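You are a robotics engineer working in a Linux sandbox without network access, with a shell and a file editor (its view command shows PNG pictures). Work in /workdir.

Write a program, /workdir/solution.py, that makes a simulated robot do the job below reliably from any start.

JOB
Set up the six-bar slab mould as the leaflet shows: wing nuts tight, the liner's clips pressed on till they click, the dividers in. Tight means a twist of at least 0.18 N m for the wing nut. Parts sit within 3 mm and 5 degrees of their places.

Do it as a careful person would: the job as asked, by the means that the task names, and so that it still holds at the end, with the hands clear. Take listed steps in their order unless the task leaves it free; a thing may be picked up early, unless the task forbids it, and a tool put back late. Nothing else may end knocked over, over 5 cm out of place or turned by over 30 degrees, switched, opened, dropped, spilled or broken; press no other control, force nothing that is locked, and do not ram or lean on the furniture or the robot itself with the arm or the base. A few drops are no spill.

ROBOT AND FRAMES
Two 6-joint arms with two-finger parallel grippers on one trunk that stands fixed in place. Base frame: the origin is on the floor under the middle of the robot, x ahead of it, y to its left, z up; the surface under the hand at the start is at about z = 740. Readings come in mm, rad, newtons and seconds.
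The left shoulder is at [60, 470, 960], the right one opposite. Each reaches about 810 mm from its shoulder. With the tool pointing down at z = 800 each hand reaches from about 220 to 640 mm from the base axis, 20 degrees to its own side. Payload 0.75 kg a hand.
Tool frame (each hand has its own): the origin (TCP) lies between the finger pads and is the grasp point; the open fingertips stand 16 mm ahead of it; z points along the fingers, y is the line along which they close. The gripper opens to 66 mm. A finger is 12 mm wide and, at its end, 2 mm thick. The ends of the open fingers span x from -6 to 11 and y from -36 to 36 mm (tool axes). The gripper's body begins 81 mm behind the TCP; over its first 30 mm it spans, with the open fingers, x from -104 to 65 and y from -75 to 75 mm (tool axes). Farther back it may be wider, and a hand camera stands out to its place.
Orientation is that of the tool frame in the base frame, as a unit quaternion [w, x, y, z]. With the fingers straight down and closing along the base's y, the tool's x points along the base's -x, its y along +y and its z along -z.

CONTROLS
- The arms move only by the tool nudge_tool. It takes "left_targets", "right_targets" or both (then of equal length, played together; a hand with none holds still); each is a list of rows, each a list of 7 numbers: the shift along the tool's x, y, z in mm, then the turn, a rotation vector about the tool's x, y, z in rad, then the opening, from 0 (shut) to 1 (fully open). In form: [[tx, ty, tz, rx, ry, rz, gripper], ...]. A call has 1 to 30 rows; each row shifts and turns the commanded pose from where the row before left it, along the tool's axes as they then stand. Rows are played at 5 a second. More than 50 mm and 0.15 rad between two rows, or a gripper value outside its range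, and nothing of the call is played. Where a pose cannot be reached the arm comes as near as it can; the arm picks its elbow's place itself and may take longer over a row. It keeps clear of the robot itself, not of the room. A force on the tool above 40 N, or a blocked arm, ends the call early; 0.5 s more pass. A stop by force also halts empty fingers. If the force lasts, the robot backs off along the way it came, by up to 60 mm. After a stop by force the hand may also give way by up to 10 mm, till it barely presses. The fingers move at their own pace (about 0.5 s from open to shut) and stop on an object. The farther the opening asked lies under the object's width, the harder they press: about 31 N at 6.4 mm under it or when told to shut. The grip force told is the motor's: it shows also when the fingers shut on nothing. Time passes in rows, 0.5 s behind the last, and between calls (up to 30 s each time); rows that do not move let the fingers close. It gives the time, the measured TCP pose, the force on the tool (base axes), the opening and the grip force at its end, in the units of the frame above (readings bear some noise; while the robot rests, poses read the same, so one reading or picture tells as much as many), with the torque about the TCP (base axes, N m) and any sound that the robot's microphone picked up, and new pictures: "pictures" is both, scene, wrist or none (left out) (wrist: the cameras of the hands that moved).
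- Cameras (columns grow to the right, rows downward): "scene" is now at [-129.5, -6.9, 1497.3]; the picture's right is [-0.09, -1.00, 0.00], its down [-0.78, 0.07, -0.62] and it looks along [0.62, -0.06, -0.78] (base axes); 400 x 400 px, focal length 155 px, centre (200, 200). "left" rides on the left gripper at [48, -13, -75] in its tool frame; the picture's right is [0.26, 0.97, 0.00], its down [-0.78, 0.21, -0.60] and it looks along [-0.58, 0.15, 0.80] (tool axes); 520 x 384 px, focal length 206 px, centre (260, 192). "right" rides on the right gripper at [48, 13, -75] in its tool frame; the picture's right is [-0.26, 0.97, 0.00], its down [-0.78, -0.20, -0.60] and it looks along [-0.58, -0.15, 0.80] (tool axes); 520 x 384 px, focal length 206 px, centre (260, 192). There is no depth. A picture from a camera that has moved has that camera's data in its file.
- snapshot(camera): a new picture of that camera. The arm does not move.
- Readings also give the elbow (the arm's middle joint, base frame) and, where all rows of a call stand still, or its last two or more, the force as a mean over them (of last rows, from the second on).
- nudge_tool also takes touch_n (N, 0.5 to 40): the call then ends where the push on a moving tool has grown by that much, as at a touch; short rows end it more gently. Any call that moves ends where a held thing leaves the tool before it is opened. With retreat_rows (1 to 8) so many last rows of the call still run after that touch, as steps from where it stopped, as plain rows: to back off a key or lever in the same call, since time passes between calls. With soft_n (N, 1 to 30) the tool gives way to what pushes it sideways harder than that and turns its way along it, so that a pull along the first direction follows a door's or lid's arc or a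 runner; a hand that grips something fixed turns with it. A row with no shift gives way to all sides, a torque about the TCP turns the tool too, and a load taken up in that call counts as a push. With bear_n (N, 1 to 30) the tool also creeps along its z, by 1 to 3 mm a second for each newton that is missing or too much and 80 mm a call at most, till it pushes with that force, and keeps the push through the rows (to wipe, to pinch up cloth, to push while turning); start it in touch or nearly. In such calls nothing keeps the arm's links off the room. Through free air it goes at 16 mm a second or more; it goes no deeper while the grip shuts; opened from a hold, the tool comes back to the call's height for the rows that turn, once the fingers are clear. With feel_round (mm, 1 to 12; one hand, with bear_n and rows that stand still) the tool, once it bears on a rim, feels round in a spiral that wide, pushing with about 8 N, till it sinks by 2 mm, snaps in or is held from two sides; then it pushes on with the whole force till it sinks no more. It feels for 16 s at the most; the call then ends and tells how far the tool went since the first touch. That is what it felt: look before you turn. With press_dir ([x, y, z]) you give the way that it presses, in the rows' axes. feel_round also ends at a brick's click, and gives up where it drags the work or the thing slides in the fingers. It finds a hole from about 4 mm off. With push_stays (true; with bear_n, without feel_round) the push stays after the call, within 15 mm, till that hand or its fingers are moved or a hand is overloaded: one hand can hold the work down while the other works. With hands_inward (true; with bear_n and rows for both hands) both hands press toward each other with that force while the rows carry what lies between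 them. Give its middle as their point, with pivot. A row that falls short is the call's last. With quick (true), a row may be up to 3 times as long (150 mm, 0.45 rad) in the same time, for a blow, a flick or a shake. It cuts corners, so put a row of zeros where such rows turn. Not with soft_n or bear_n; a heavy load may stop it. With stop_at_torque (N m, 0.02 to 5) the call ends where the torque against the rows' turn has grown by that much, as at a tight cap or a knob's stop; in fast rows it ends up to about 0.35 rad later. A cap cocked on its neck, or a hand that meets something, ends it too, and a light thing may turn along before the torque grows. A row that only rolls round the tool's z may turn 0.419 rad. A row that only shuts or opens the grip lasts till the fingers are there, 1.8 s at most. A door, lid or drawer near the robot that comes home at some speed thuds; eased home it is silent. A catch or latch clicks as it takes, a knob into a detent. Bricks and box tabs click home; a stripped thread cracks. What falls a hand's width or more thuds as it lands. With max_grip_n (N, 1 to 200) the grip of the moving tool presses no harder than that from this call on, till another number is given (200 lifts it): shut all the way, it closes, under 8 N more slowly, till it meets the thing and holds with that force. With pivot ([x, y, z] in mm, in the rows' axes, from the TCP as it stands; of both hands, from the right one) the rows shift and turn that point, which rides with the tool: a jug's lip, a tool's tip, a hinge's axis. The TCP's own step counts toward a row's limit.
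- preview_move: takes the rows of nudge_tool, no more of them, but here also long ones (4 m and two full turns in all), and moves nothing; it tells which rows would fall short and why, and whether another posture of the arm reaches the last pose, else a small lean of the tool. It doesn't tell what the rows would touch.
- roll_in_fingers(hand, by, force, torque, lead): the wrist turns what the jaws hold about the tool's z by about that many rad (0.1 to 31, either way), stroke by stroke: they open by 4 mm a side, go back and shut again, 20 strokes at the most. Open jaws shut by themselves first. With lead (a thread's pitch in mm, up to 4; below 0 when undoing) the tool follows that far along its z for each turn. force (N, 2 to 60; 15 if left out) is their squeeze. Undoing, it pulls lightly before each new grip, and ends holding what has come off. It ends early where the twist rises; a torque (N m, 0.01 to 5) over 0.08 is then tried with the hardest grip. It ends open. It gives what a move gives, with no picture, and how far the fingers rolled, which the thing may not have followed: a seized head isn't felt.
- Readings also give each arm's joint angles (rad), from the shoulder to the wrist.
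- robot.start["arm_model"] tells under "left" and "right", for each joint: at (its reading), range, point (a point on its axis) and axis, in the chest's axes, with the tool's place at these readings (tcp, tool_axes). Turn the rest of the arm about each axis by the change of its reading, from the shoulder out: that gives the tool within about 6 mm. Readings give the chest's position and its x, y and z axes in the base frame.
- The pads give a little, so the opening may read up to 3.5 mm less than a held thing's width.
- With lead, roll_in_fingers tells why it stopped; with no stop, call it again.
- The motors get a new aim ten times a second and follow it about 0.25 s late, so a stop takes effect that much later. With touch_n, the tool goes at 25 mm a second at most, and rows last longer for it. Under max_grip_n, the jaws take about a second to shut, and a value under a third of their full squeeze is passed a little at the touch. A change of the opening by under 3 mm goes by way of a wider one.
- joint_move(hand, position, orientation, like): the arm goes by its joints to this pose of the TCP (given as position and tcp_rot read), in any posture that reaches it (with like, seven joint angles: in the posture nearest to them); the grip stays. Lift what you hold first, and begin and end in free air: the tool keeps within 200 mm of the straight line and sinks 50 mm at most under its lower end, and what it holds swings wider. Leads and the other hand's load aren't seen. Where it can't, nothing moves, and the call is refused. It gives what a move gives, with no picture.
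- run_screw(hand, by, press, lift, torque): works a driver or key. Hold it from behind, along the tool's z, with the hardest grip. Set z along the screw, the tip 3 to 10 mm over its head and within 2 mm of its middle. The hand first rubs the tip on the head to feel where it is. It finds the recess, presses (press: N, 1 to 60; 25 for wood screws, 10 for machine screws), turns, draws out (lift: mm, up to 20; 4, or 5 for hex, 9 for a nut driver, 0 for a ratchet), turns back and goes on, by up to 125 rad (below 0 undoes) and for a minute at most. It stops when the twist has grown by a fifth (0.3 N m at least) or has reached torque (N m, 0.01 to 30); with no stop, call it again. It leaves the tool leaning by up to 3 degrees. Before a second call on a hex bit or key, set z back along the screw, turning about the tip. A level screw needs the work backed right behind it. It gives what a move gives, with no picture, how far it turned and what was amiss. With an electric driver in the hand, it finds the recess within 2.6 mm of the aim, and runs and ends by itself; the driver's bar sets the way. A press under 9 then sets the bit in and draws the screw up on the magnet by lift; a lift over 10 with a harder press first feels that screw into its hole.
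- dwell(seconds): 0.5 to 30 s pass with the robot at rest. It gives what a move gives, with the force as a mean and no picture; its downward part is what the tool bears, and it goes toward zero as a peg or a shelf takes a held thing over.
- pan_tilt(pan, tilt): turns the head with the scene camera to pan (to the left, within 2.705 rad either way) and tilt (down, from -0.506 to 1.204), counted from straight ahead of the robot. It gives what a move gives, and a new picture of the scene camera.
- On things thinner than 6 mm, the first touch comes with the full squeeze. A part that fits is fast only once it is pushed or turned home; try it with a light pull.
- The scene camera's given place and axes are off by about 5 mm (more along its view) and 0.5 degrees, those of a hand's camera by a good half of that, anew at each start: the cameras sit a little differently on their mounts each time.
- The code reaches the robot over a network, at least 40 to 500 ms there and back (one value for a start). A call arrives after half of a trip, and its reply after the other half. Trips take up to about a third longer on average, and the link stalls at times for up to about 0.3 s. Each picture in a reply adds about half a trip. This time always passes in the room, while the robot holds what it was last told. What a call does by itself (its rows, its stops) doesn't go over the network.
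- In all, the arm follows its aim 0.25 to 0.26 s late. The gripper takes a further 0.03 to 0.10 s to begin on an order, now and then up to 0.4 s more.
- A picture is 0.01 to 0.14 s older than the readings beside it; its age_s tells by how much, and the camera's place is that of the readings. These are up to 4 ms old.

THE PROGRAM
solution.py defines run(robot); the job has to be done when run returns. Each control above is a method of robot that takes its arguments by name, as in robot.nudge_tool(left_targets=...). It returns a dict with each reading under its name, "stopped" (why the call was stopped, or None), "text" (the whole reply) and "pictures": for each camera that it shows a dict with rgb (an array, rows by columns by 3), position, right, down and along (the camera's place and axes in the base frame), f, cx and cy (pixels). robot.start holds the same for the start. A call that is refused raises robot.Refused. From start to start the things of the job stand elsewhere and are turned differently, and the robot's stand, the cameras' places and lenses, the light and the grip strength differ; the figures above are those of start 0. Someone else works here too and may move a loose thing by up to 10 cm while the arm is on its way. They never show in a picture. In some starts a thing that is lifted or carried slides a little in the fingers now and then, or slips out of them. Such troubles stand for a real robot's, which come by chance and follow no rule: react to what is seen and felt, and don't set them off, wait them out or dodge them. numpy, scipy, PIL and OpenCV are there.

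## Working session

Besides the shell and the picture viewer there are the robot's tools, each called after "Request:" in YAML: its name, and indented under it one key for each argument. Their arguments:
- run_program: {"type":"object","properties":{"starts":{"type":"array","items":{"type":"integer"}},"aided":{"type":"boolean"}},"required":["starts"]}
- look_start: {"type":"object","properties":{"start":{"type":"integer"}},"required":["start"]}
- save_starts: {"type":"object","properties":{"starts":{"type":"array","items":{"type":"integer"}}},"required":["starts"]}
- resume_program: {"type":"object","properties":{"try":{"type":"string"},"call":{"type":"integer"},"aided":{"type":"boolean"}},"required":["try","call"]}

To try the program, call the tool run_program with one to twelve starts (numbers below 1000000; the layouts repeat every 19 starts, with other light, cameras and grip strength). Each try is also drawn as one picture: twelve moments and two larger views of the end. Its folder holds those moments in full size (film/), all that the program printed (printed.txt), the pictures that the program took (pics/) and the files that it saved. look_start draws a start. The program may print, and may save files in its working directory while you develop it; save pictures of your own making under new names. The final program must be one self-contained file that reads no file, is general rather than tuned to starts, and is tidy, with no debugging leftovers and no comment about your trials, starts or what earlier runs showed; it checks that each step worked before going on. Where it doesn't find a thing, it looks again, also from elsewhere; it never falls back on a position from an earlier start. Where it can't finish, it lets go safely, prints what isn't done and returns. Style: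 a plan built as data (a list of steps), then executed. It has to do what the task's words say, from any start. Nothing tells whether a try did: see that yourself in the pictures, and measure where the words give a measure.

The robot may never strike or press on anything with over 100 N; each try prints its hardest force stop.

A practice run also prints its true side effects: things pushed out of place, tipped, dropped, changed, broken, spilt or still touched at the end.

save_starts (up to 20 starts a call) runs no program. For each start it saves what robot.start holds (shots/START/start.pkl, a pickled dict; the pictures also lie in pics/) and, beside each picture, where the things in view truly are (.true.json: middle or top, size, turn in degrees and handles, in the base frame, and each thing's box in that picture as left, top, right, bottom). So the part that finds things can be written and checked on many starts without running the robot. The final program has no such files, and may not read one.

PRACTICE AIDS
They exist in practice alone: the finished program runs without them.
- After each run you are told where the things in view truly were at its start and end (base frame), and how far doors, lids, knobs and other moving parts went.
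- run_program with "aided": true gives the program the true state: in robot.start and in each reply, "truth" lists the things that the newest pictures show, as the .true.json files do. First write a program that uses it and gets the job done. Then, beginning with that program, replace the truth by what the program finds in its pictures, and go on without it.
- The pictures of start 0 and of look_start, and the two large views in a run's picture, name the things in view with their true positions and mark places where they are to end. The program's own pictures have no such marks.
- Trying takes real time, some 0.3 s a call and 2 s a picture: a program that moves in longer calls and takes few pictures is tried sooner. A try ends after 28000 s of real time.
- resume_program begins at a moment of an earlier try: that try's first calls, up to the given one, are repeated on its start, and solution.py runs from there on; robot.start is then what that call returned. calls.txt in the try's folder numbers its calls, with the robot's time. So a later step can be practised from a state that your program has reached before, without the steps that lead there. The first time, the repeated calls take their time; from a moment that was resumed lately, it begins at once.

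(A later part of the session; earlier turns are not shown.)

```bash
cd /workdir && ls && wc -l src/*.py dev/*.py
```

```text
__pycache__
build.py
cams.pkl
cols.npy
dev
dims.pkl
dims.py
dv.py
ed.py
fit.py
geo.py
kin.py
mont.py
pics
prog.py
runs
shots
solution.py
src
start0
t1.py
t10.py
t11.py
t12.py
t13.py
t2.pkl
t2.py
t3.py
t4.py
t5.py
t6.py
t7.py
t8.py
t9.py
truth.pkl
u1.py
u2.py
u3.py
u4.py
u5.py
u6.py
u7.py
v
   90 src/a_geometry.py
  181 src/b_shapes.py
  213 src/c_vision.py
  116 src/d_arm.py
  192 src/e_world.py
  157 src/f_moves.py
   31 src/g_find.py
  210 src/h_plan.py
   42 src/j_job.py
   13 dev/draw.py
   21 dev/harness.py
   22 dev/survey.py
 1288 total
```

```bash
cd /workdir && cat src/a_*.py src/b_*.py
```

```text
"""Set up the six-bar slab mould with two soft arms and their hand cameras.

All poses are 4x4 matrices in the frame of the green board: origin in the middle of its top, x away from the
robot, y to the left, z up, in mm. One Kalman filter holds the poses of the parts and the errors of both arms,
and every hand picture corrects it by the edges of the parts' models. PLAN, at the end, lists the work.
"""
from dataclasses import dataclass
from functools import lru_cache
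from itertools import product

import cv2
import numpy as np
from scipy import ndimage
from scipy.spatial import ConvexHull, cKDTree
from scipy.spatial.transform import Rotation


class Trouble(Exception):
    """A step did not work out."""


# ---------------------------------------------------------------- poses

X, Y, Z = np.eye(3)
DEGREE = np.pi / 180


def frame(rotation=None, origin=(0, 0, 0)):
    pose = np.eye(4)
    if rotation is not None:
        pose[:3, :3] = rotation
    pose[:3, 3] = origin
    return pose


def shift(x=0.0, y=0.0, z=0.0):
    return frame(None, (x, y, z))


def turn(axis, angle):
    """Rotation about axis 0, 1 or 2; an array of angles gives an array of poses."""
    angle = np.asarray(angle, float)
    pose = np.broadcast_to(np.eye(4), angle.shape + (4, 4)).copy()
    i, j = (axis + 1) % 3, (axis + 2) % 3
    pose[..., i, i] = pose[..., j, j] = np.cos(angle)
    pose[..., j, i] = np.sin(angle)
    pose[..., i, j] = -np.sin(angle)
    return pose


def inverse(pose):
    return np.linalg.inv(pose)


def apply(pose, points):
    return np.asarray(points, float) @ np.swapaxes(pose[..., :3, :3], -1, -2) + (
        pose[:3, 3] if pose.ndim == 2 else pose[..., None, :3, 3])


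def from_vector(step):
    return frame(Rotation.from_rotvec(step[3:]).as_matrix(), step[:3])


def to_vector(pose):
    return np.r_[pose[:3, 3], Rotation.from_matrix(pose[:3, :3]).as_rotvec()]


def adjoint(pose):
    """Carries a small motion (shift, turn) from the axes of a pose to the outer ones."""
    rotation, result = pose[:3, :3], np.zeros((6, 6))
    result[:3, :3] = result[3:, 3:] = rotation
    result[:3, 3:] = np.cross(pose[:3, 3], rotation.T).T
    return result


def norm(vectors):
    return np.linalg.norm(vectors, axis=-1)


def unit(vectors):
    return vectors / (norm(vectors)[..., None] + 1e-12)


def heading(pose):
    return np.arctan2(pose[1, 0], pose[0, 0])


def spread(shift_mm, turn_degrees):
    """Covariance of a pose from standard deviations, each one number or three."""
    return np.diag(np.r_[np.ones(3) * shift_mm, np.ones(3) * turn_degrees * DEGREE] ** 2)


# ---------------------------------------------------------------- models of the things

# Tones of each material (see `tones`) on a face that looks up and on an upright one, and how much its hue varies.
COLOURS = {
    'room': ((4.3, 0.1, -0.2), (4.3, 0.1, -0.2), 0.6), 'table': ((4.9, 0, 0), (4.0, 0, -0.1), 0.12),
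    'green': ((4.95, -0.23, -0.23), (3.9, 0.1, -0.5), 0.15), 'base': ((5.5, 0.08, -0.4), (3.9, 0.7, -1.2), 0.3),
    'wood': ((5.15, 0.5, -0.7), (4.35, 0.7, -1.2), 0.33), 'batten': ((5.3, 0.4, -0.65), (4.0, 0.45, -0.85), 0.3),
    'white': ((5.5, 0.05, -0.07), (5.05, 0.07, -0.16), 0.15), 'blue': ((5.2, -0.85, 0.6), (4.2, -0.5, 0.5), 0.35),
    'steel': ((5.1, 0.05, -0.1), (4.5, 0.1, -0.2), 0.5), 'hole': ((3.7, 0.7, -1.0), (3.7, 0.7, -1.0), 0.8),
    'black': ((4.4, 0.05, -0.05), (3.7, -0.08, -0.2), 0.22)}
MATERIALS = list(COLOURS)
MAX_FACES = 14


class Solid:
    """A convex piece of one material."""

    def __init__(self, points, material):
        self.points, self.material = np.array(points, float), MATERIALS.index(material)
        self.hull = ConvexHull(self.points)
        _, first = np.unique(np.round(self.hull.equations, 4), axis=0, return_index=True)
        planes = self.hull.equations[first]
        self.planes = np.resize(planes, (MAX_FACES, 4))
        on_plane = (np.abs(self.points @ planes[:, :3].T + planes[:, 3]) < 1e-3).astype(int)
        self.edges = self.points[np.argwhere(np.triu(on_plane @ on_plane.T >= 2, 1))]
        self.corners = np.array(list(product(*zip(self.points.min(0), self.points.max(0)))))

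    def skin(self, step):
        """Points all over the surface, about `step` apart."""
        found = []
        for a, b, c in self.points[self.hull.simplices]:
            count = int(2 * max(norm(b - a), norm(c - a), norm(c - b)) / step) + 1
            i, j = np.triu_indices(count + 1)
            found.append(a + np.outer(i, b - a) / count + np.outer(count - j, c - a) / count)
        found = np.vstack(found)
        _, first = np.unique(np.floor(found / step), axis=0, return_index=True)
        return np.vstack([self.points, found[first]])


def block(xs, ys, zs, material):
    return Solid(list(product(xs, ys, zs)), material)


def taper(low, high, material):
    """The solid between two rectangles, each given as (xs, ys, z)."""
    return Solid([(x, y, z) for xs, ys, z in (low, high) for x in xs for y in ys], material)


def rod(x, y, radius, zs, material):
    angles = np.arange(12) * np.pi / 6
    return Solid([(x + radius * np.cos(a), y + radius * np.sin(a), z) for a in angles for z in zs], material)


class Shape:
    """Solids that move as one, with points along their edges."""

    def __init__(self, solids, step=1.0):
        self.solids = solids
        self.planes = np.array([solid.planes for solid in solids])
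        self.corners = np.array([solid.corners for solid in solids])
        self.materials = np.array([solid.material for solid in solids])
        self.points = np.vstack([solid.points for solid in solids])
        self.low, self.high = self.points.min(0), self.points.max(0)
        self.centre, self.radius = (self.low + self.high) / 2, norm(self.high - self.low) / 2
        dots, steps = [], []
        for start, end in np.vstack([solid.edges for solid in solids]):
            count = int(round(norm(end - start) / step))
            dots += [start + np.outer(np.arange(count) + 0.5, end - start) / max(count, 1)]
            steps += [np.tile((end - start) / max(count, 1), (count, 1))]
        self.dots, self.steps = np.vstack(dots), np.vstack(steps)

    @lru_cache(maxsize=None)
    def skin(self, step):
        return np.vstack([solid.skin(step) for solid in self.solids])


BOTH = (1, -1)
TABLE = -9.0
BASE_X, BASE_TOP, WALL_TOP, STUD_TOP = 40.0, 12.0, 74.0, 84.0
STUD_X, STUD_Y, GROOVE_Y, LINER_FLOOR = 74.0, 128.0, 101.5, 4.0


def board_shape():
    """The table, the board, the battens round the base and the rack of the dividers."""
    solids = [block((-150, 150), (-425, 425), (TABLE, 0), 'green'),
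              block((-204, 612), (-600, 600), (TABLE - 30, TABLE), 'table')]
    for s in BOTH:
        solids += [block((BASE_X + s * 96, BASE_X + s * 106), (-87, 87), (0, 7), 'batten'),
                   block((BASE_X - 57.5, BASE_X + 57.5), (s * 146, s * 156), (0, 7), 'batten')]
        solids += [block(xs, (-308 + s * 40, -292 + s * 40), (0, 20), 'batten')
                   for xs in ((-140, -127), (-123, -82), (-78, -37), (-33, -20))]
    return Shape(solids, 2.0)


def base_shape(x0=0.0):
    studs = [rod(x0 + x * STUD_X, y * STUD_Y, 2.8, (BASE_TOP, STUD_TOP), 'steel') for x, y in product(BOTH, BOTH)]
    return Shape([block((x0 - 95, x0 + 95), (-145, 145), (0, BASE_TOP), 'base')] + studs)


def long_wall_shape():
    """Its grooves are on the +y side."""
    solids = [block((-145, 145), (-9, 3), (0, 62), 'wood'),
              block((7 - GROOVE_Y, GROOVE_Y - 7), (3, 9), (0, 62), 'wood')]
    for s in BOTH:
        solids += [block((s * (GROOVE_Y + 7), s * 145), (3, 9), (0, 62), 'wood'),
                   rod(s * STUD_Y, 0, 3.6, (-0.05, 62.05), 'hole')]
    return Shape(solids)


def liner_shape():
    solids = [block((-94, 94), (-64, 64), (0, LINER_FLOOR), 'white')]
    for s in BOTH:
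        solids += [block((-94, 94), (s * 60, s * 64), (0, 62), 'white'),
                   block((s * 90, s * 94), (-64, 64), (0, 62), 'white')]
        solids += [block((s * 85, s * 90), (k * 2.1, k * 4.1), (LINER_FLOOR, 44), 'white') for k in BOTH]
    return Shape(solids)


def divider_shape(half_length, slots, back):
    """A plate whose slots, at the given places along it, leave only the heights `back`."""
    ends = [-half_length] + [x + s * 2.6 for x in slots for s in (-1, 1)] + [half_length]
    solids = [block(ends[i:i + 2], (-1.5, 1.5), (0, 56), 'blue') for i in range(0, len(ends), 2)]
    return Shape(solids + [block((-half_length, half_length), (-1.5, 1.5), back, 'blue')])


def clip_shape():
    solids = [block((-15.5, 15.5), (-13.4, 13.4), (18, 29), 'black')]
    for s in BOTH:
        leg = ((-16, 16), (s * 12.5, s * 13.9), 6)
        solids += [taper(leg, leg[:2] + (18,), 'black'), taper(((-16, 16), (s * 13.9, s * 15.3), 0), leg, 'black')]
    return Shape(solids)


def nut_shape():
    outline = ((6, 2), (12, 4.2), (17.5, 12.5), (14.6, 17.5), (11.6, 18), (9.1, 17.8), (6, 9))
    wings = [Solid([(s * x, y, z) for x, z in outline for y in (-1.3, 1.3)], 'steel') for s in BOTH]
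    return Shape([rod(0, 0, 6.3, (0, 9), 'steel'), rod(0, 0, 3.1, (8, 9.05), 'hole')] + wings)


@lru_cache(maxsize=None)
def hand_shape(opening):
    """Fingers, gripper body, camera and wrist in the tool's axes."""
    solids = []
    for s in BOTH:
        tip, knuckle, root, foot = (
            (xs, (s * (opening / 2 + inner), s * (opening / 2 + outer)), z) for xs, inner, outer, z in (
                ((-5, 6), 0, 2.5, 16), ((-17, 19.5), 3, 23, -38), ((-24, 28), 5, 26, -58), ((-24, 24), 0, 26, -81)))
        solids += [taper(tip, knuckle, 'black'), taper(knuckle, root, 'black'), taper(root, foot, 'black')]
    solids += [block((-30, 30), (-75, 75), (-111, -81), 'black'), block((30, 65), (-30, 30), (-111, -72), 'black'),
               block((-104, -30), (-24, 24), (-122, -81), 'black'), block((-36, 36), (-36, 36), (-235, -111), 'black')]
    return Shape(solids, 50.0)


HALF_TURN = turn(2, np.pi)


@dataclass(frozen=True, eq=False)
class Kind:
    name: str
    shape: Shape
    mass: float = 0.0
    twins: tuple = (np.eye(4), HALF_TURN)  # the poses in which it looks the same


def upended(height):
    return shift(z=height) @ turn(1, np.pi)


BOARD = Kind('board', board_shape())
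BASE = Kind('base', base_shape())
EMPTY_NEST = Kind('board with the base', Shape(BOARD.shape.solids + base_shape(BASE_X).solids))
LONG_WALL = Kind('long wall', long_wall_shape(), 0.19, (np.eye(4), upended(62)))
END_WALL = Kind('end wall', Shape([block((-70.5, 70.5), (-6, 6), (0, 62), 'wood')]), 0.06,
                (np.eye(4), HALF_TURN, upended(62), upended(62) @ HALF_TURN))
NUT = Kind('wing nut', nut_shape(), 0.01)
LINER = Kind('liner', liner_shape(), 0.2)
CLIP = Kind('clip', clip_shape(), 0.01)
LONG_DIVIDER = Kind('long divider', divider_shape(89, (-30, 30), (0, 27)), 0.03)
SHORT_DIVIDER = Kind('short divider', divider_shape(59, (0,), (29, 56)), 0.02)
```

```bash
cd /workdir && cat src/c_*.py src/d_*.py
```

```text
# ---------------------------------------------------------------- pictures and edges

RANDOM = np.random.default_rng(0)
TOP_TONES, SIDE_TONES, HUE_SPREAD = (np.array(column, np.float32) for column in zip(*COLOURS.values()))
ROOM, STEEL, GREEN = (MATERIALS.index(name) for name in ('room', 'steel', 'green'))


def tones(rgb):
    """Brightness, redness and blueness, on a scale that a change of light only shifts."""
    red, green, blue = np.moveaxis(np.log(np.asarray(rgb, np.float32) + 12), -1, 0)
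    return np.stack([(red + green + blue) / 3, 2.5 * (red - green), 2.5 * (blue - green)], -1)


def lookup(image, pixels, outside=None):
    border = dict(borderMode=cv2.BORDER_REPLICATE) if outside is None else dict(borderValue=outside)
    return cv2.remap(image, np.ascontiguousarray(pixels, np.float32), None, cv2.INTER_LINEAR, **border)


class View:
    """A picture with the pose of its camera; `hidden` marks the pixels that show the robot."""

    def __init__(self, picture, camera):
        self.camera, self.focal = camera, picture['f']
        self.middle = np.array([picture['cx'], picture['cy']]) - 0.5
        self.rgb = cv2.GaussianBlur(picture['rgb'].astype(np.float32), (0, 0), 0.6)
        self.light = cv2.GaussianBlur((picture['rgb'].astype(np.float32) / 255) ** 2.2, (0, 0), 0.6)
        self.tones = tones(self.rgb)
        self.size = np.array(self.rgb.shape[1::-1])
        self.hidden = np.zeros(self.rgb.shape[:2], np.float32)

    def pixels(self, local):
        return local[..., :2] / np.maximum(local[..., 2:], 1.0) * self.focal + self.middle

    def project(self, points):
        return self.pixels(apply(inverse(self.camera), points))

    def green_tint(self, things):
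        """The camera's colour cast, from how the green board shows."""
        pixels = np.argwhere(self.hidden[::8, ::8] == 0) * 8
        material = cast(self.camera, things, (pixels[:, ::-1] - self.middle) / self.focal)[2]
        hues = (self.tones[tuple(pixels[material == GREEN].T)] - TOP_TONES[GREEN]) * (0, 1, 1)
        hues = hues[norm(hues) < 0.35]
        return np.median(hues, 0) if len(hues) else np.zeros(3)

    def hide(self, clouds):
        """Hides what is dark within the outlines of these convex clouds of points."""
        outline = np.zeros(self.hidden.shape, np.uint8)
        for cloud in clouds:
            local = apply(inverse(self.camera), cloud)
            ahead, behind = local[local[:, 2] >= 4], local[local[:, 2] < 4]
            if len(ahead):
                share = (ahead[:, None, 2:] - 4) / (ahead[:, None, 2:] - behind[:, 2:])
                cut = (ahead[:, None] + share * (behind - ahead[:, None])).reshape(-1, 3)
                cv2.fillConvexPoly(outline, cv2.convexHull(self.pixels(np.vstack([ahead, cut])).astype(np.int32)), 1)
        dark = cv2.morphologyEx((self.rgb.max(2) < 75).astype(np.uint8), cv2.MORPH_CLOSE, np.ones((5, 5)))
        self.hidden = cv2.dilate(cv2.dilate(outline, np.ones((11, 11))) & dark, np.ones((5, 5))).astype(np.float32)


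def cast(camera, things, slopes):
    """Follows rays (x/z, y/z in the camera) into things, given as (shape, pose).

    Returns for each ray the depth, the thing's number, its material and the normal of the face that it hits."""
    planes, corners = [], []
    for shape, pose in things:
        local = inverse(pose) @ camera
        planes.append(shape.planes @ local)
        corners.append(apply(inverse(local), shape.corners))
    planes, corners = np.vstack(planes), np.vstack(corners)
    owner = np.concatenate([np.full(len(shape.solids), i) for i, (shape, _) in enumerate(things)])
    materials = np.concatenate([shape.materials for shape, _ in things])
    flat = corners[..., :2] / np.maximum(corners[..., 2:], 1e-3)
    low, high = flat.min(1), flat.max(1)
    near = np.flatnonzero((corners[..., 2].max(1) > 0) & (low < slopes.max(0)).all(1) & (high > slopes.min(0)).all(1))
    ray, solid = np.nonzero(((slopes[:, None] > low[near]) & (slopes[:, None] < high[near])).all(2))
    solid = near[solid]
    faces = planes[solid]
    rate = faces[..., 0] * slopes[ray, :1] + faces[..., 1] * slopes[ray, 1:] + faces[..., 2]
    reach = -faces[..., 3] / np.where(np.abs(rate) < 1e-12, 1e-12, rate)
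    entry = np.where(rate < 0, reach, -np.inf)
    face, entry = entry.argmax(1), entry.max(1)
    hits = np.flatnonzero((entry > 1) & (entry < np.where(rate >= 0, reach, np.inf).min(1)))
    hits = hits[np.argsort(-entry[hits])]
    depth, thing = np.full(len(slopes), 1e6), np.full(len(slopes), -1)
    material, normal = np.zeros(len(slopes), int), np.zeros((len(slopes), 3))
    depth[ray[hits]], thing[ray[hits]] = entry[hits], owner[solid[hits]]
    material[ray[hits]], normal[ray[hits]] = materials[solid[hits]], faces[hits, face[hits], :3] @ camera[:3, :3].T
    return depth, thing, material, normal


class Edges:
    """Points on the visible edges of one shape in one view, and what should show on either side of them."""

    def __init__(self, view, shape, pose, others):
        self.view = view
        local = inverse(view.camera) @ pose
        points = apply(local, shape.dots)
        pixels = view.pixels(points)
        keep = np.flatnonzero((points[:, 2] > 15) & (pixels > 2).all(1) & (pixels < view.size - 3).all(1))
        along = 10 * (view.pixels(points[keep] + 0.1 * shape.steps[keep] @ local[:3, :3].T) - pixels[keep])
        gap = np.clip(norm(along).sum() / 900, 2.0, 6.0)
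        spaced = np.diff(np.floor(np.cumsum(norm(along)) / gap + 0.5), prepend=0) > 0
        keep, across = keep[spaced], unit(along[spaced])[:, ::-1] * (-1, 1)
        self.count = 0
        if len(keep) < 6:
            return
        sides = np.vstack([pixels[keep] + offset * across for offset in (0.05, -0.05, 1.6, -1.6)])
        depth, thing, material, normal = (
            found.reshape(4, len(keep), *found.shape[1:])
            for found in cast(view.camera, [(shape, pose)] + others, (sides - view.middle) / view.focal))
        own = points[keep, 2]
        slack = 0.4 + 0.004 * own
        visible = (depth[:2].min(0) > own - slack) & ((thing[:2] == 0) & (np.abs(depth[:2] - own) < 4 * slack)).any(0)
        visible &= ((material[0] != material[1]) | ((normal[0] * normal[1]).sum(1) < 0.8)
                    | (np.abs(depth[0] - depth[1]) > 4 * slack))
        keep, material, up = keep[visible], material[:, visible], np.clip(normal[:, visible, 2:], 0, 1)
        self.count, self.pixels, self.across = len(keep), pixels[keep], across[visible]
        expected = TOP_TONES[material] * up + SIDE_TONES[material] * (1 - up)
        self.expected, self.hue_spread = expected[2:], HUE_SPREAD[material[2:]]
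        self.any_colour = np.isin(material[2:], (ROOM, STEEL)).any(0)
        self.clean = norm(expected[:2] - expected[2:]).max(0) < 0.3
        self.material, self.up = material, up
        points = points[keep]
        pull = self.across * view.focal / points[:, 2:]
        pull = np.c_[pull, -(pull * points[:, :2]).sum(1) / points[:, 2]] @ local[:3, :3]
        self.jacobian = np.c_[pull, np.cross(shape.dots[keep], pull)]

    def search(self, reach):
        """Looks across each edge, in half pixels: how well a step in colour fits there, and its exact offset."""
        offsets = np.arange(-reach - 3, reach + 3.01, 0.5)
        line = self.pixels[:, None] + self.across[:, None] * offsets[:, None]
        along = self.across[:, None, ::-1] * (1.2, -1.2)
        tone, light = (sum(lookup(image, line + k * along) for k in (-1, 0, 1)) / 3
                     for image in (self.view.tones, self.view.light))
        step, sharpness = tone[:, 9:-3] - tone[:, 3:-9], norm(light[:, 7:-5] - light[:, 5:-7])
        contrast = self.expected[0] - self.expected[1]
        agreement = (unit(step) * unit(contrast)[:, None]).sum(2)
        agreement[self.any_colour | (norm(contrast) < 0.25)] = 0.8
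        score = np.clip((agreement - 0.2) / 0.5, 0, 1) * norm(step) ** 2 / (norm(step) ** 2 + 0.12 ** 2)
        for side, expected, width in zip((tone[:, 10:-2], tone[:, 2:-10]), self.expected, self.hue_spread):
            width = width + 0.12 * norm(contrast[:, 1:])
            score *= 0.15 + 0.85 * np.exp(-0.125 * (norm(side[..., 1:] - expected[:, None, 1:]) / width[:, None]) ** 4)
        before, here, after = sharpness[:, :-2], sharpness[:, 1:-1], sharpness[:, 2:]
        peak = np.pad((here > before) & (here >= after), ((0, 0), (1, 1)))
        fine = np.pad(0.25 * (before - after) / np.minimum(before - 2 * here + after, -1e-9), ((0, 0), (1, 1)))
        hidden = lookup(self.view.hidden, line[:, 6:-6]) > 0.1
        return score * peak * ~hidden, offsets[6:-6] + np.clip(fine, -0.25, 0.25), hidden


@dataclass
class Fit:
    """A shape laid on pictures: its pose, what they tell about it, and the share of its edges that was found."""
    pose: np.ndarray
    information: np.ndarray
    count: int
    share: float


def rough_step(score, hidden, jacobian, prior, mean, doubt):
    """Draws poses and breeds the best ones: finds the right edges where many lie within `doubt` pixels."""
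    middle, weight = score.shape[1] // 2, inverse(prior)
    seen = jacobian.T @ jacobian / len(jacobian)
    rows = np.arange(len(score))[::len(score) // 250 + 1]
    steps, brood, width = np.zeros((1, 6)), 700, doubt
    for sigma in np.geomspace(max(doubt / 3, 0.9), 0.8, 4):
        scatter = np.linalg.cholesky(inverse(weight * doubt / width / 1.5 + seen / (2 * width) ** 2))
        steps = np.vstack([steps, np.repeat(steps, brood, 0) + RANDOM.standard_normal((len(steps) * brood, 6)) @ scatter.T])
        near = ndimage.gaussian_filter1d(score[rows], 2 * sigma, axis=1, mode='constant') * 5 * sigma
        table = np.log(0.25 + np.where(hidden[rows], 0.3, np.minimum(near, 1)))
        table[:, [0, -1]] = np.log(0.3)
        columns = np.clip(np.rint(2 * steps @ jacobian[rows].T) + middle, 0, 2 * middle).astype(int)
        merit = 0.3 * table[np.arange(len(rows)), columns].sum(1) - 0.5 * ((steps - mean) @ weight * (steps - mean)).sum(1)
        steps, brood, width = steps[np.argsort(-merit)[:20]], 25, 0.15 * sigma
    return steps[0]


def fit_shape(views, shape, believed, prior, others, start=None):
    """Moves a shape, within the prior covariance of its believed pose, until its edges lie on those of the views."""
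    pose, weight, fit, doubt = believed if start is None else start, inverse(prior), None, None
    for _ in range(4):
        edges = [found for found in (Edges(view, shape, pose, others) for view in views) if found.count]
        if sum(found.count for found in edges) < 8:
            return None
        jacobian = np.vstack([found.jacobian for found in edges])
        doubt = doubt or np.sqrt(np.percentile((jacobian @ prior * jacobian).sum(1), 80))
        reach = int(np.clip(3.5 * doubt + 1, 3, 36))
        score, offset, hidden = map(np.vstack, zip(*(found.search(reach) for found in edges)))
        mean = to_vector(inverse(pose) @ believed)
        step = rough_step(score, hidden, jacobian, prior, mean, doubt) if doubt > 1 else np.zeros(6)
        for sigma in (1.3, 1.0, 0.8, 0.6, 0.6):
            miss = offset - (jacobian @ step)[:, None]
            near = score * np.exp(-0.5 * (miss / sigma) ** 2)
            found = near.sum(1)
            trust = found / (found + 0.15) / (3 * sigma ** 2)
            information = jacobian.T @ (jacobian * trust[:, None])
            pull = jacobian.T @ (trust * (near * miss).sum(1) / (found + 1e-9))
            step = step + np.linalg.solve(information + weight, pull + weight @ (mean - step))
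        moved = jacobian @ step
        shown = ~hidden[np.arange(len(moved)), np.clip(np.rint(2 * moved) + 2 * reach, 0, 4 * reach).astype(int)]
        pose = pose @ from_vector(step)
        fit = Fit(pose, information, int(shown.sum()), float(np.minimum(found[shown] * 2, 1).sum() / max(shown.sum(), 1)))
        doubt = min(0.35 * np.abs(moved).max(), 0.6 * doubt)
        if np.abs(moved).max() < 2.5:
            break
    return fit


def best_fit(views, shape, believed, prior, others, tries):
    """The best of several fits that begin at different poses."""
    starts = [None] + [believed @ from_vector(step) for step in RANDOM.multivariate_normal(np.zeros(6), prior, tries - 1)]
    fits = [fit_shape(views, shape, believed, prior, others, start) for start in starts]
    return max(filter(None, fits), key=lambda fit: fit.share * fit.count / (fit.count + 15), default=None)


# ---------------------------------------------------------------- one arm

FULL_OPENING = 66.0
UPPER_ARM, FOREARM, HAND_LENGTH = np.hypot(60, 300), 300.0, 200.0
JOINT_RANGE = np.array([[-1.2, 2.2], [-1.7, 1.2], [0.1, 2.9], [-2.9, 2.9], [-1.75, 2.0], [-2.98, 2.98]])
SAG = np.array([0, 2.65, 2.0, 19, 7, 0]) * 1e-3  # rad for each N m of weight
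FRICTION = np.array([6, 4.5, 3, 1, 1, 3]) * 1e-3  # rad that a joint trails its command
FRICTION_BY_LOAD = np.array([0, 1, 1, 0, 0, 0]) * 1e-3
LEVER = np.array([500, 500, 400, 120, 200, 80])  # roughly how far the hand moves for one rad of each joint
FOREARM_SKIN = rod(0, 0, 42, (0, FOREARM), 'black').skin(20)


def read_pose(reply, name):
    return frame(Rotation.from_quat(np.roll(reply[name + '_tcp_rot'], -1)).as_matrix(), reply[name + '_position'])


def read_camera(picture):
    axes = np.column_stack([picture[axis] for axis in ('right', 'down', 'along')])
    return frame(Rotation.from_matrix(axes).as_matrix(), picture['position'])


class Arm:
    """Kinematics of an arm, with what has been learnt about its errors."""

    def __init__(self, name, side, reply, board):
        self.name, self.side = name, side
        self.shoulder = shift(60, 470 * side, 960)
        self.base = inverse(board) @ self.shoulder
        self.offsets, self.wobble = np.zeros(6), np.zeros(6)
        self.held, self.grip = None, FULL_OPENING
        self.sightings, self.tints = 0, []
        self.read(reply)
        self.mount = inverse(self.shoulder @ self.links(self.joints)[6]) @ read_camera(reply['pictures'][name])
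        self.aim = None  # the joint angles of the commanded pose, while they are known

    def links(self, joints):
        """Frames of the six joints and of the tool, from the shoulder."""
        pose, frames = np.eye(4), []
        for i, link in enumerate((0, 0, (60, 0, 300), (0, 0, FOREARM), 0, 0)):
            angle = joints[..., i]
            pose = pose @ frame(None, link) @ (turn(1, angle) if i in (1, 2, 4) else turn(2, -self.side * angle))
            frames.append(pose)
        return frames + [pose @ shift(z=HAND_LENGTH)]

    def axes(self, frames):
        """A point on each joint's axis, and its direction."""
        return (np.array([pose[:3, 3] for pose in frames[:6]]),
                np.array([pose[:3, 1] if i in (1, 2, 4) else -self.side * pose[:3, 2] for i, pose in enumerate(frames[:6])]))

    def read(self, reply):
        """Takes the joint angles from a reply, refined by its finer reading of the tool's place."""
        joints = np.delete(reply[self.name + '_joint angles'], 2)
        frames = self.links(joints)
        origins, axes = self.axes(frames)
        jacobian = np.cross(axes, frames[6][:3, 3] - origins).T
        miss = reply[self.name + '_position'] - apply(self.shoulder, frames[6][:3, 3])
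        self.joints = joints + jacobian.T @ np.linalg.solve(jacobian @ jacobian.T + 300 ** 2 * np.eye(3), miss)
        self.opening = reply[self.name + '_grip_width']
        self.torque = np.array(reply[self.name + '_ft_torque'])

    def tool(self, joints=None):
        joints = self.joints if joints is None else joints
        return self.base @ self.links(joints + self.offsets)[6] @ from_vector(self.wobble)

    def camera(self):
        return self.tool() @ self.mount

    def solve(self, poses, near=None):
        """Joint angles for tool poses, and how awkward they are: infinitely so out of reach."""
        poses = inverse(self.base) @ poses @ inverse(from_vector(self.wobble))
        wrist = poses[..., :3, 3] - HAND_LENGTH * poses[..., :3, 2]
        distance, bend = norm(wrist), np.arctan2(60, 300)
        yaw = np.arctan2(wrist[..., 1], wrist[..., 0])
        shoulder = np.arctan2(norm(wrist[..., :2]), wrist[..., 2]) - bend - np.arccos(
            np.clip((UPPER_ARM ** 2 + distance ** 2 - FOREARM ** 2) / (2 * UPPER_ARM * distance), -1, 1))
        elbow = bend + np.arccos(np.clip((distance ** 2 - UPPER_ARM ** 2 - FOREARM ** 2) / (2 * UPPER_ARM * FOREARM), -1, 1))
        rest = inverse(turn(2, yaw) @ turn(1, shoulder + elbow)) @ poses
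        choices = np.stack([np.stack([
            -self.side * yaw, shoulder, elbow, -self.side * np.arctan2(s * rest[..., 1, 2], s * rest[..., 0, 2]),
            s * np.arccos(np.clip(rest[..., 2, 2], -1, 1)),
            -self.side * np.arctan2(s * rest[..., 2, 1], -s * rest[..., 2, 0])], -1) for s in BOTH]) - self.offsets
        room = np.minimum(choices - JOINT_RANGE[:, 0], JOINT_RANGE[:, 1] - choices).min(-1)
        cost = (np.maximum(distance - 570, 0) / 20) ** 2 + 3 * np.exp(-(choices[..., 4] / 0.25) ** 2)
        cost = cost + 0.15 * choices[..., 3] ** 2 + np.exp(-np.maximum(room, 0) / 0.1)
        cost = np.where((room > 0) & (distance < 603), cost, np.inf)
        flipped = np.argmin(cost if near is None else norm(choices - near), axis=0) == 1
        return np.where(flipped[..., None], choices[1], choices[0]), np.where(flipped, cost[1], cost[0])

    def weight(self, joints):
        """Torque of gravity about each joint, in N m."""
        frames = self.links(joints)
        masses = [(1, 0.8, (42, 0, 210)), (2, 0.75, (0, 0, 195)), (6, 0.9, (-8, 0, -110))]
        if self.held:
            masses.append((6, self.held.kind.mass, apply(self.held.place, self.held.kind.shape.centre)))
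        origins, axes = self.axes(frames)
        return sum((np.cross(apply(frames[link], centre) - origins, -9.81e-3 * mass * Z) * axes).sum(1)
                   * (np.arange(6) <= link) for link, mass, centre in masses)

    def command(self, joints, before):
        """The command that brings the soft joints from `before` to `joints`."""
        weight = self.weight(joints)
        way = np.clip((joints - before) * LEVER / 0.3, -1, 1)
        return joints - SAG * weight + way * (FRICTION + FRICTION_BY_LOAD * np.abs(weight))

    def shape(self, opening=None):
        return hand_shape(round(self.opening if opening is None else opening))

    def cloud(self, joints, step=12, opening=None):
        """Points on the hand, on what it holds and on the forearm."""
        points = self.shape(opening).skin(step)
        if self.held:
            points = np.vstack([points, apply(self.held.place, self.held.kind.shape.skin(step))])
        frames = self.links(joints + self.offsets)
        return np.concatenate([apply(self.base @ frames[6], points), apply(self.base @ frames[2], FOREARM_SKIN)], -2)
```

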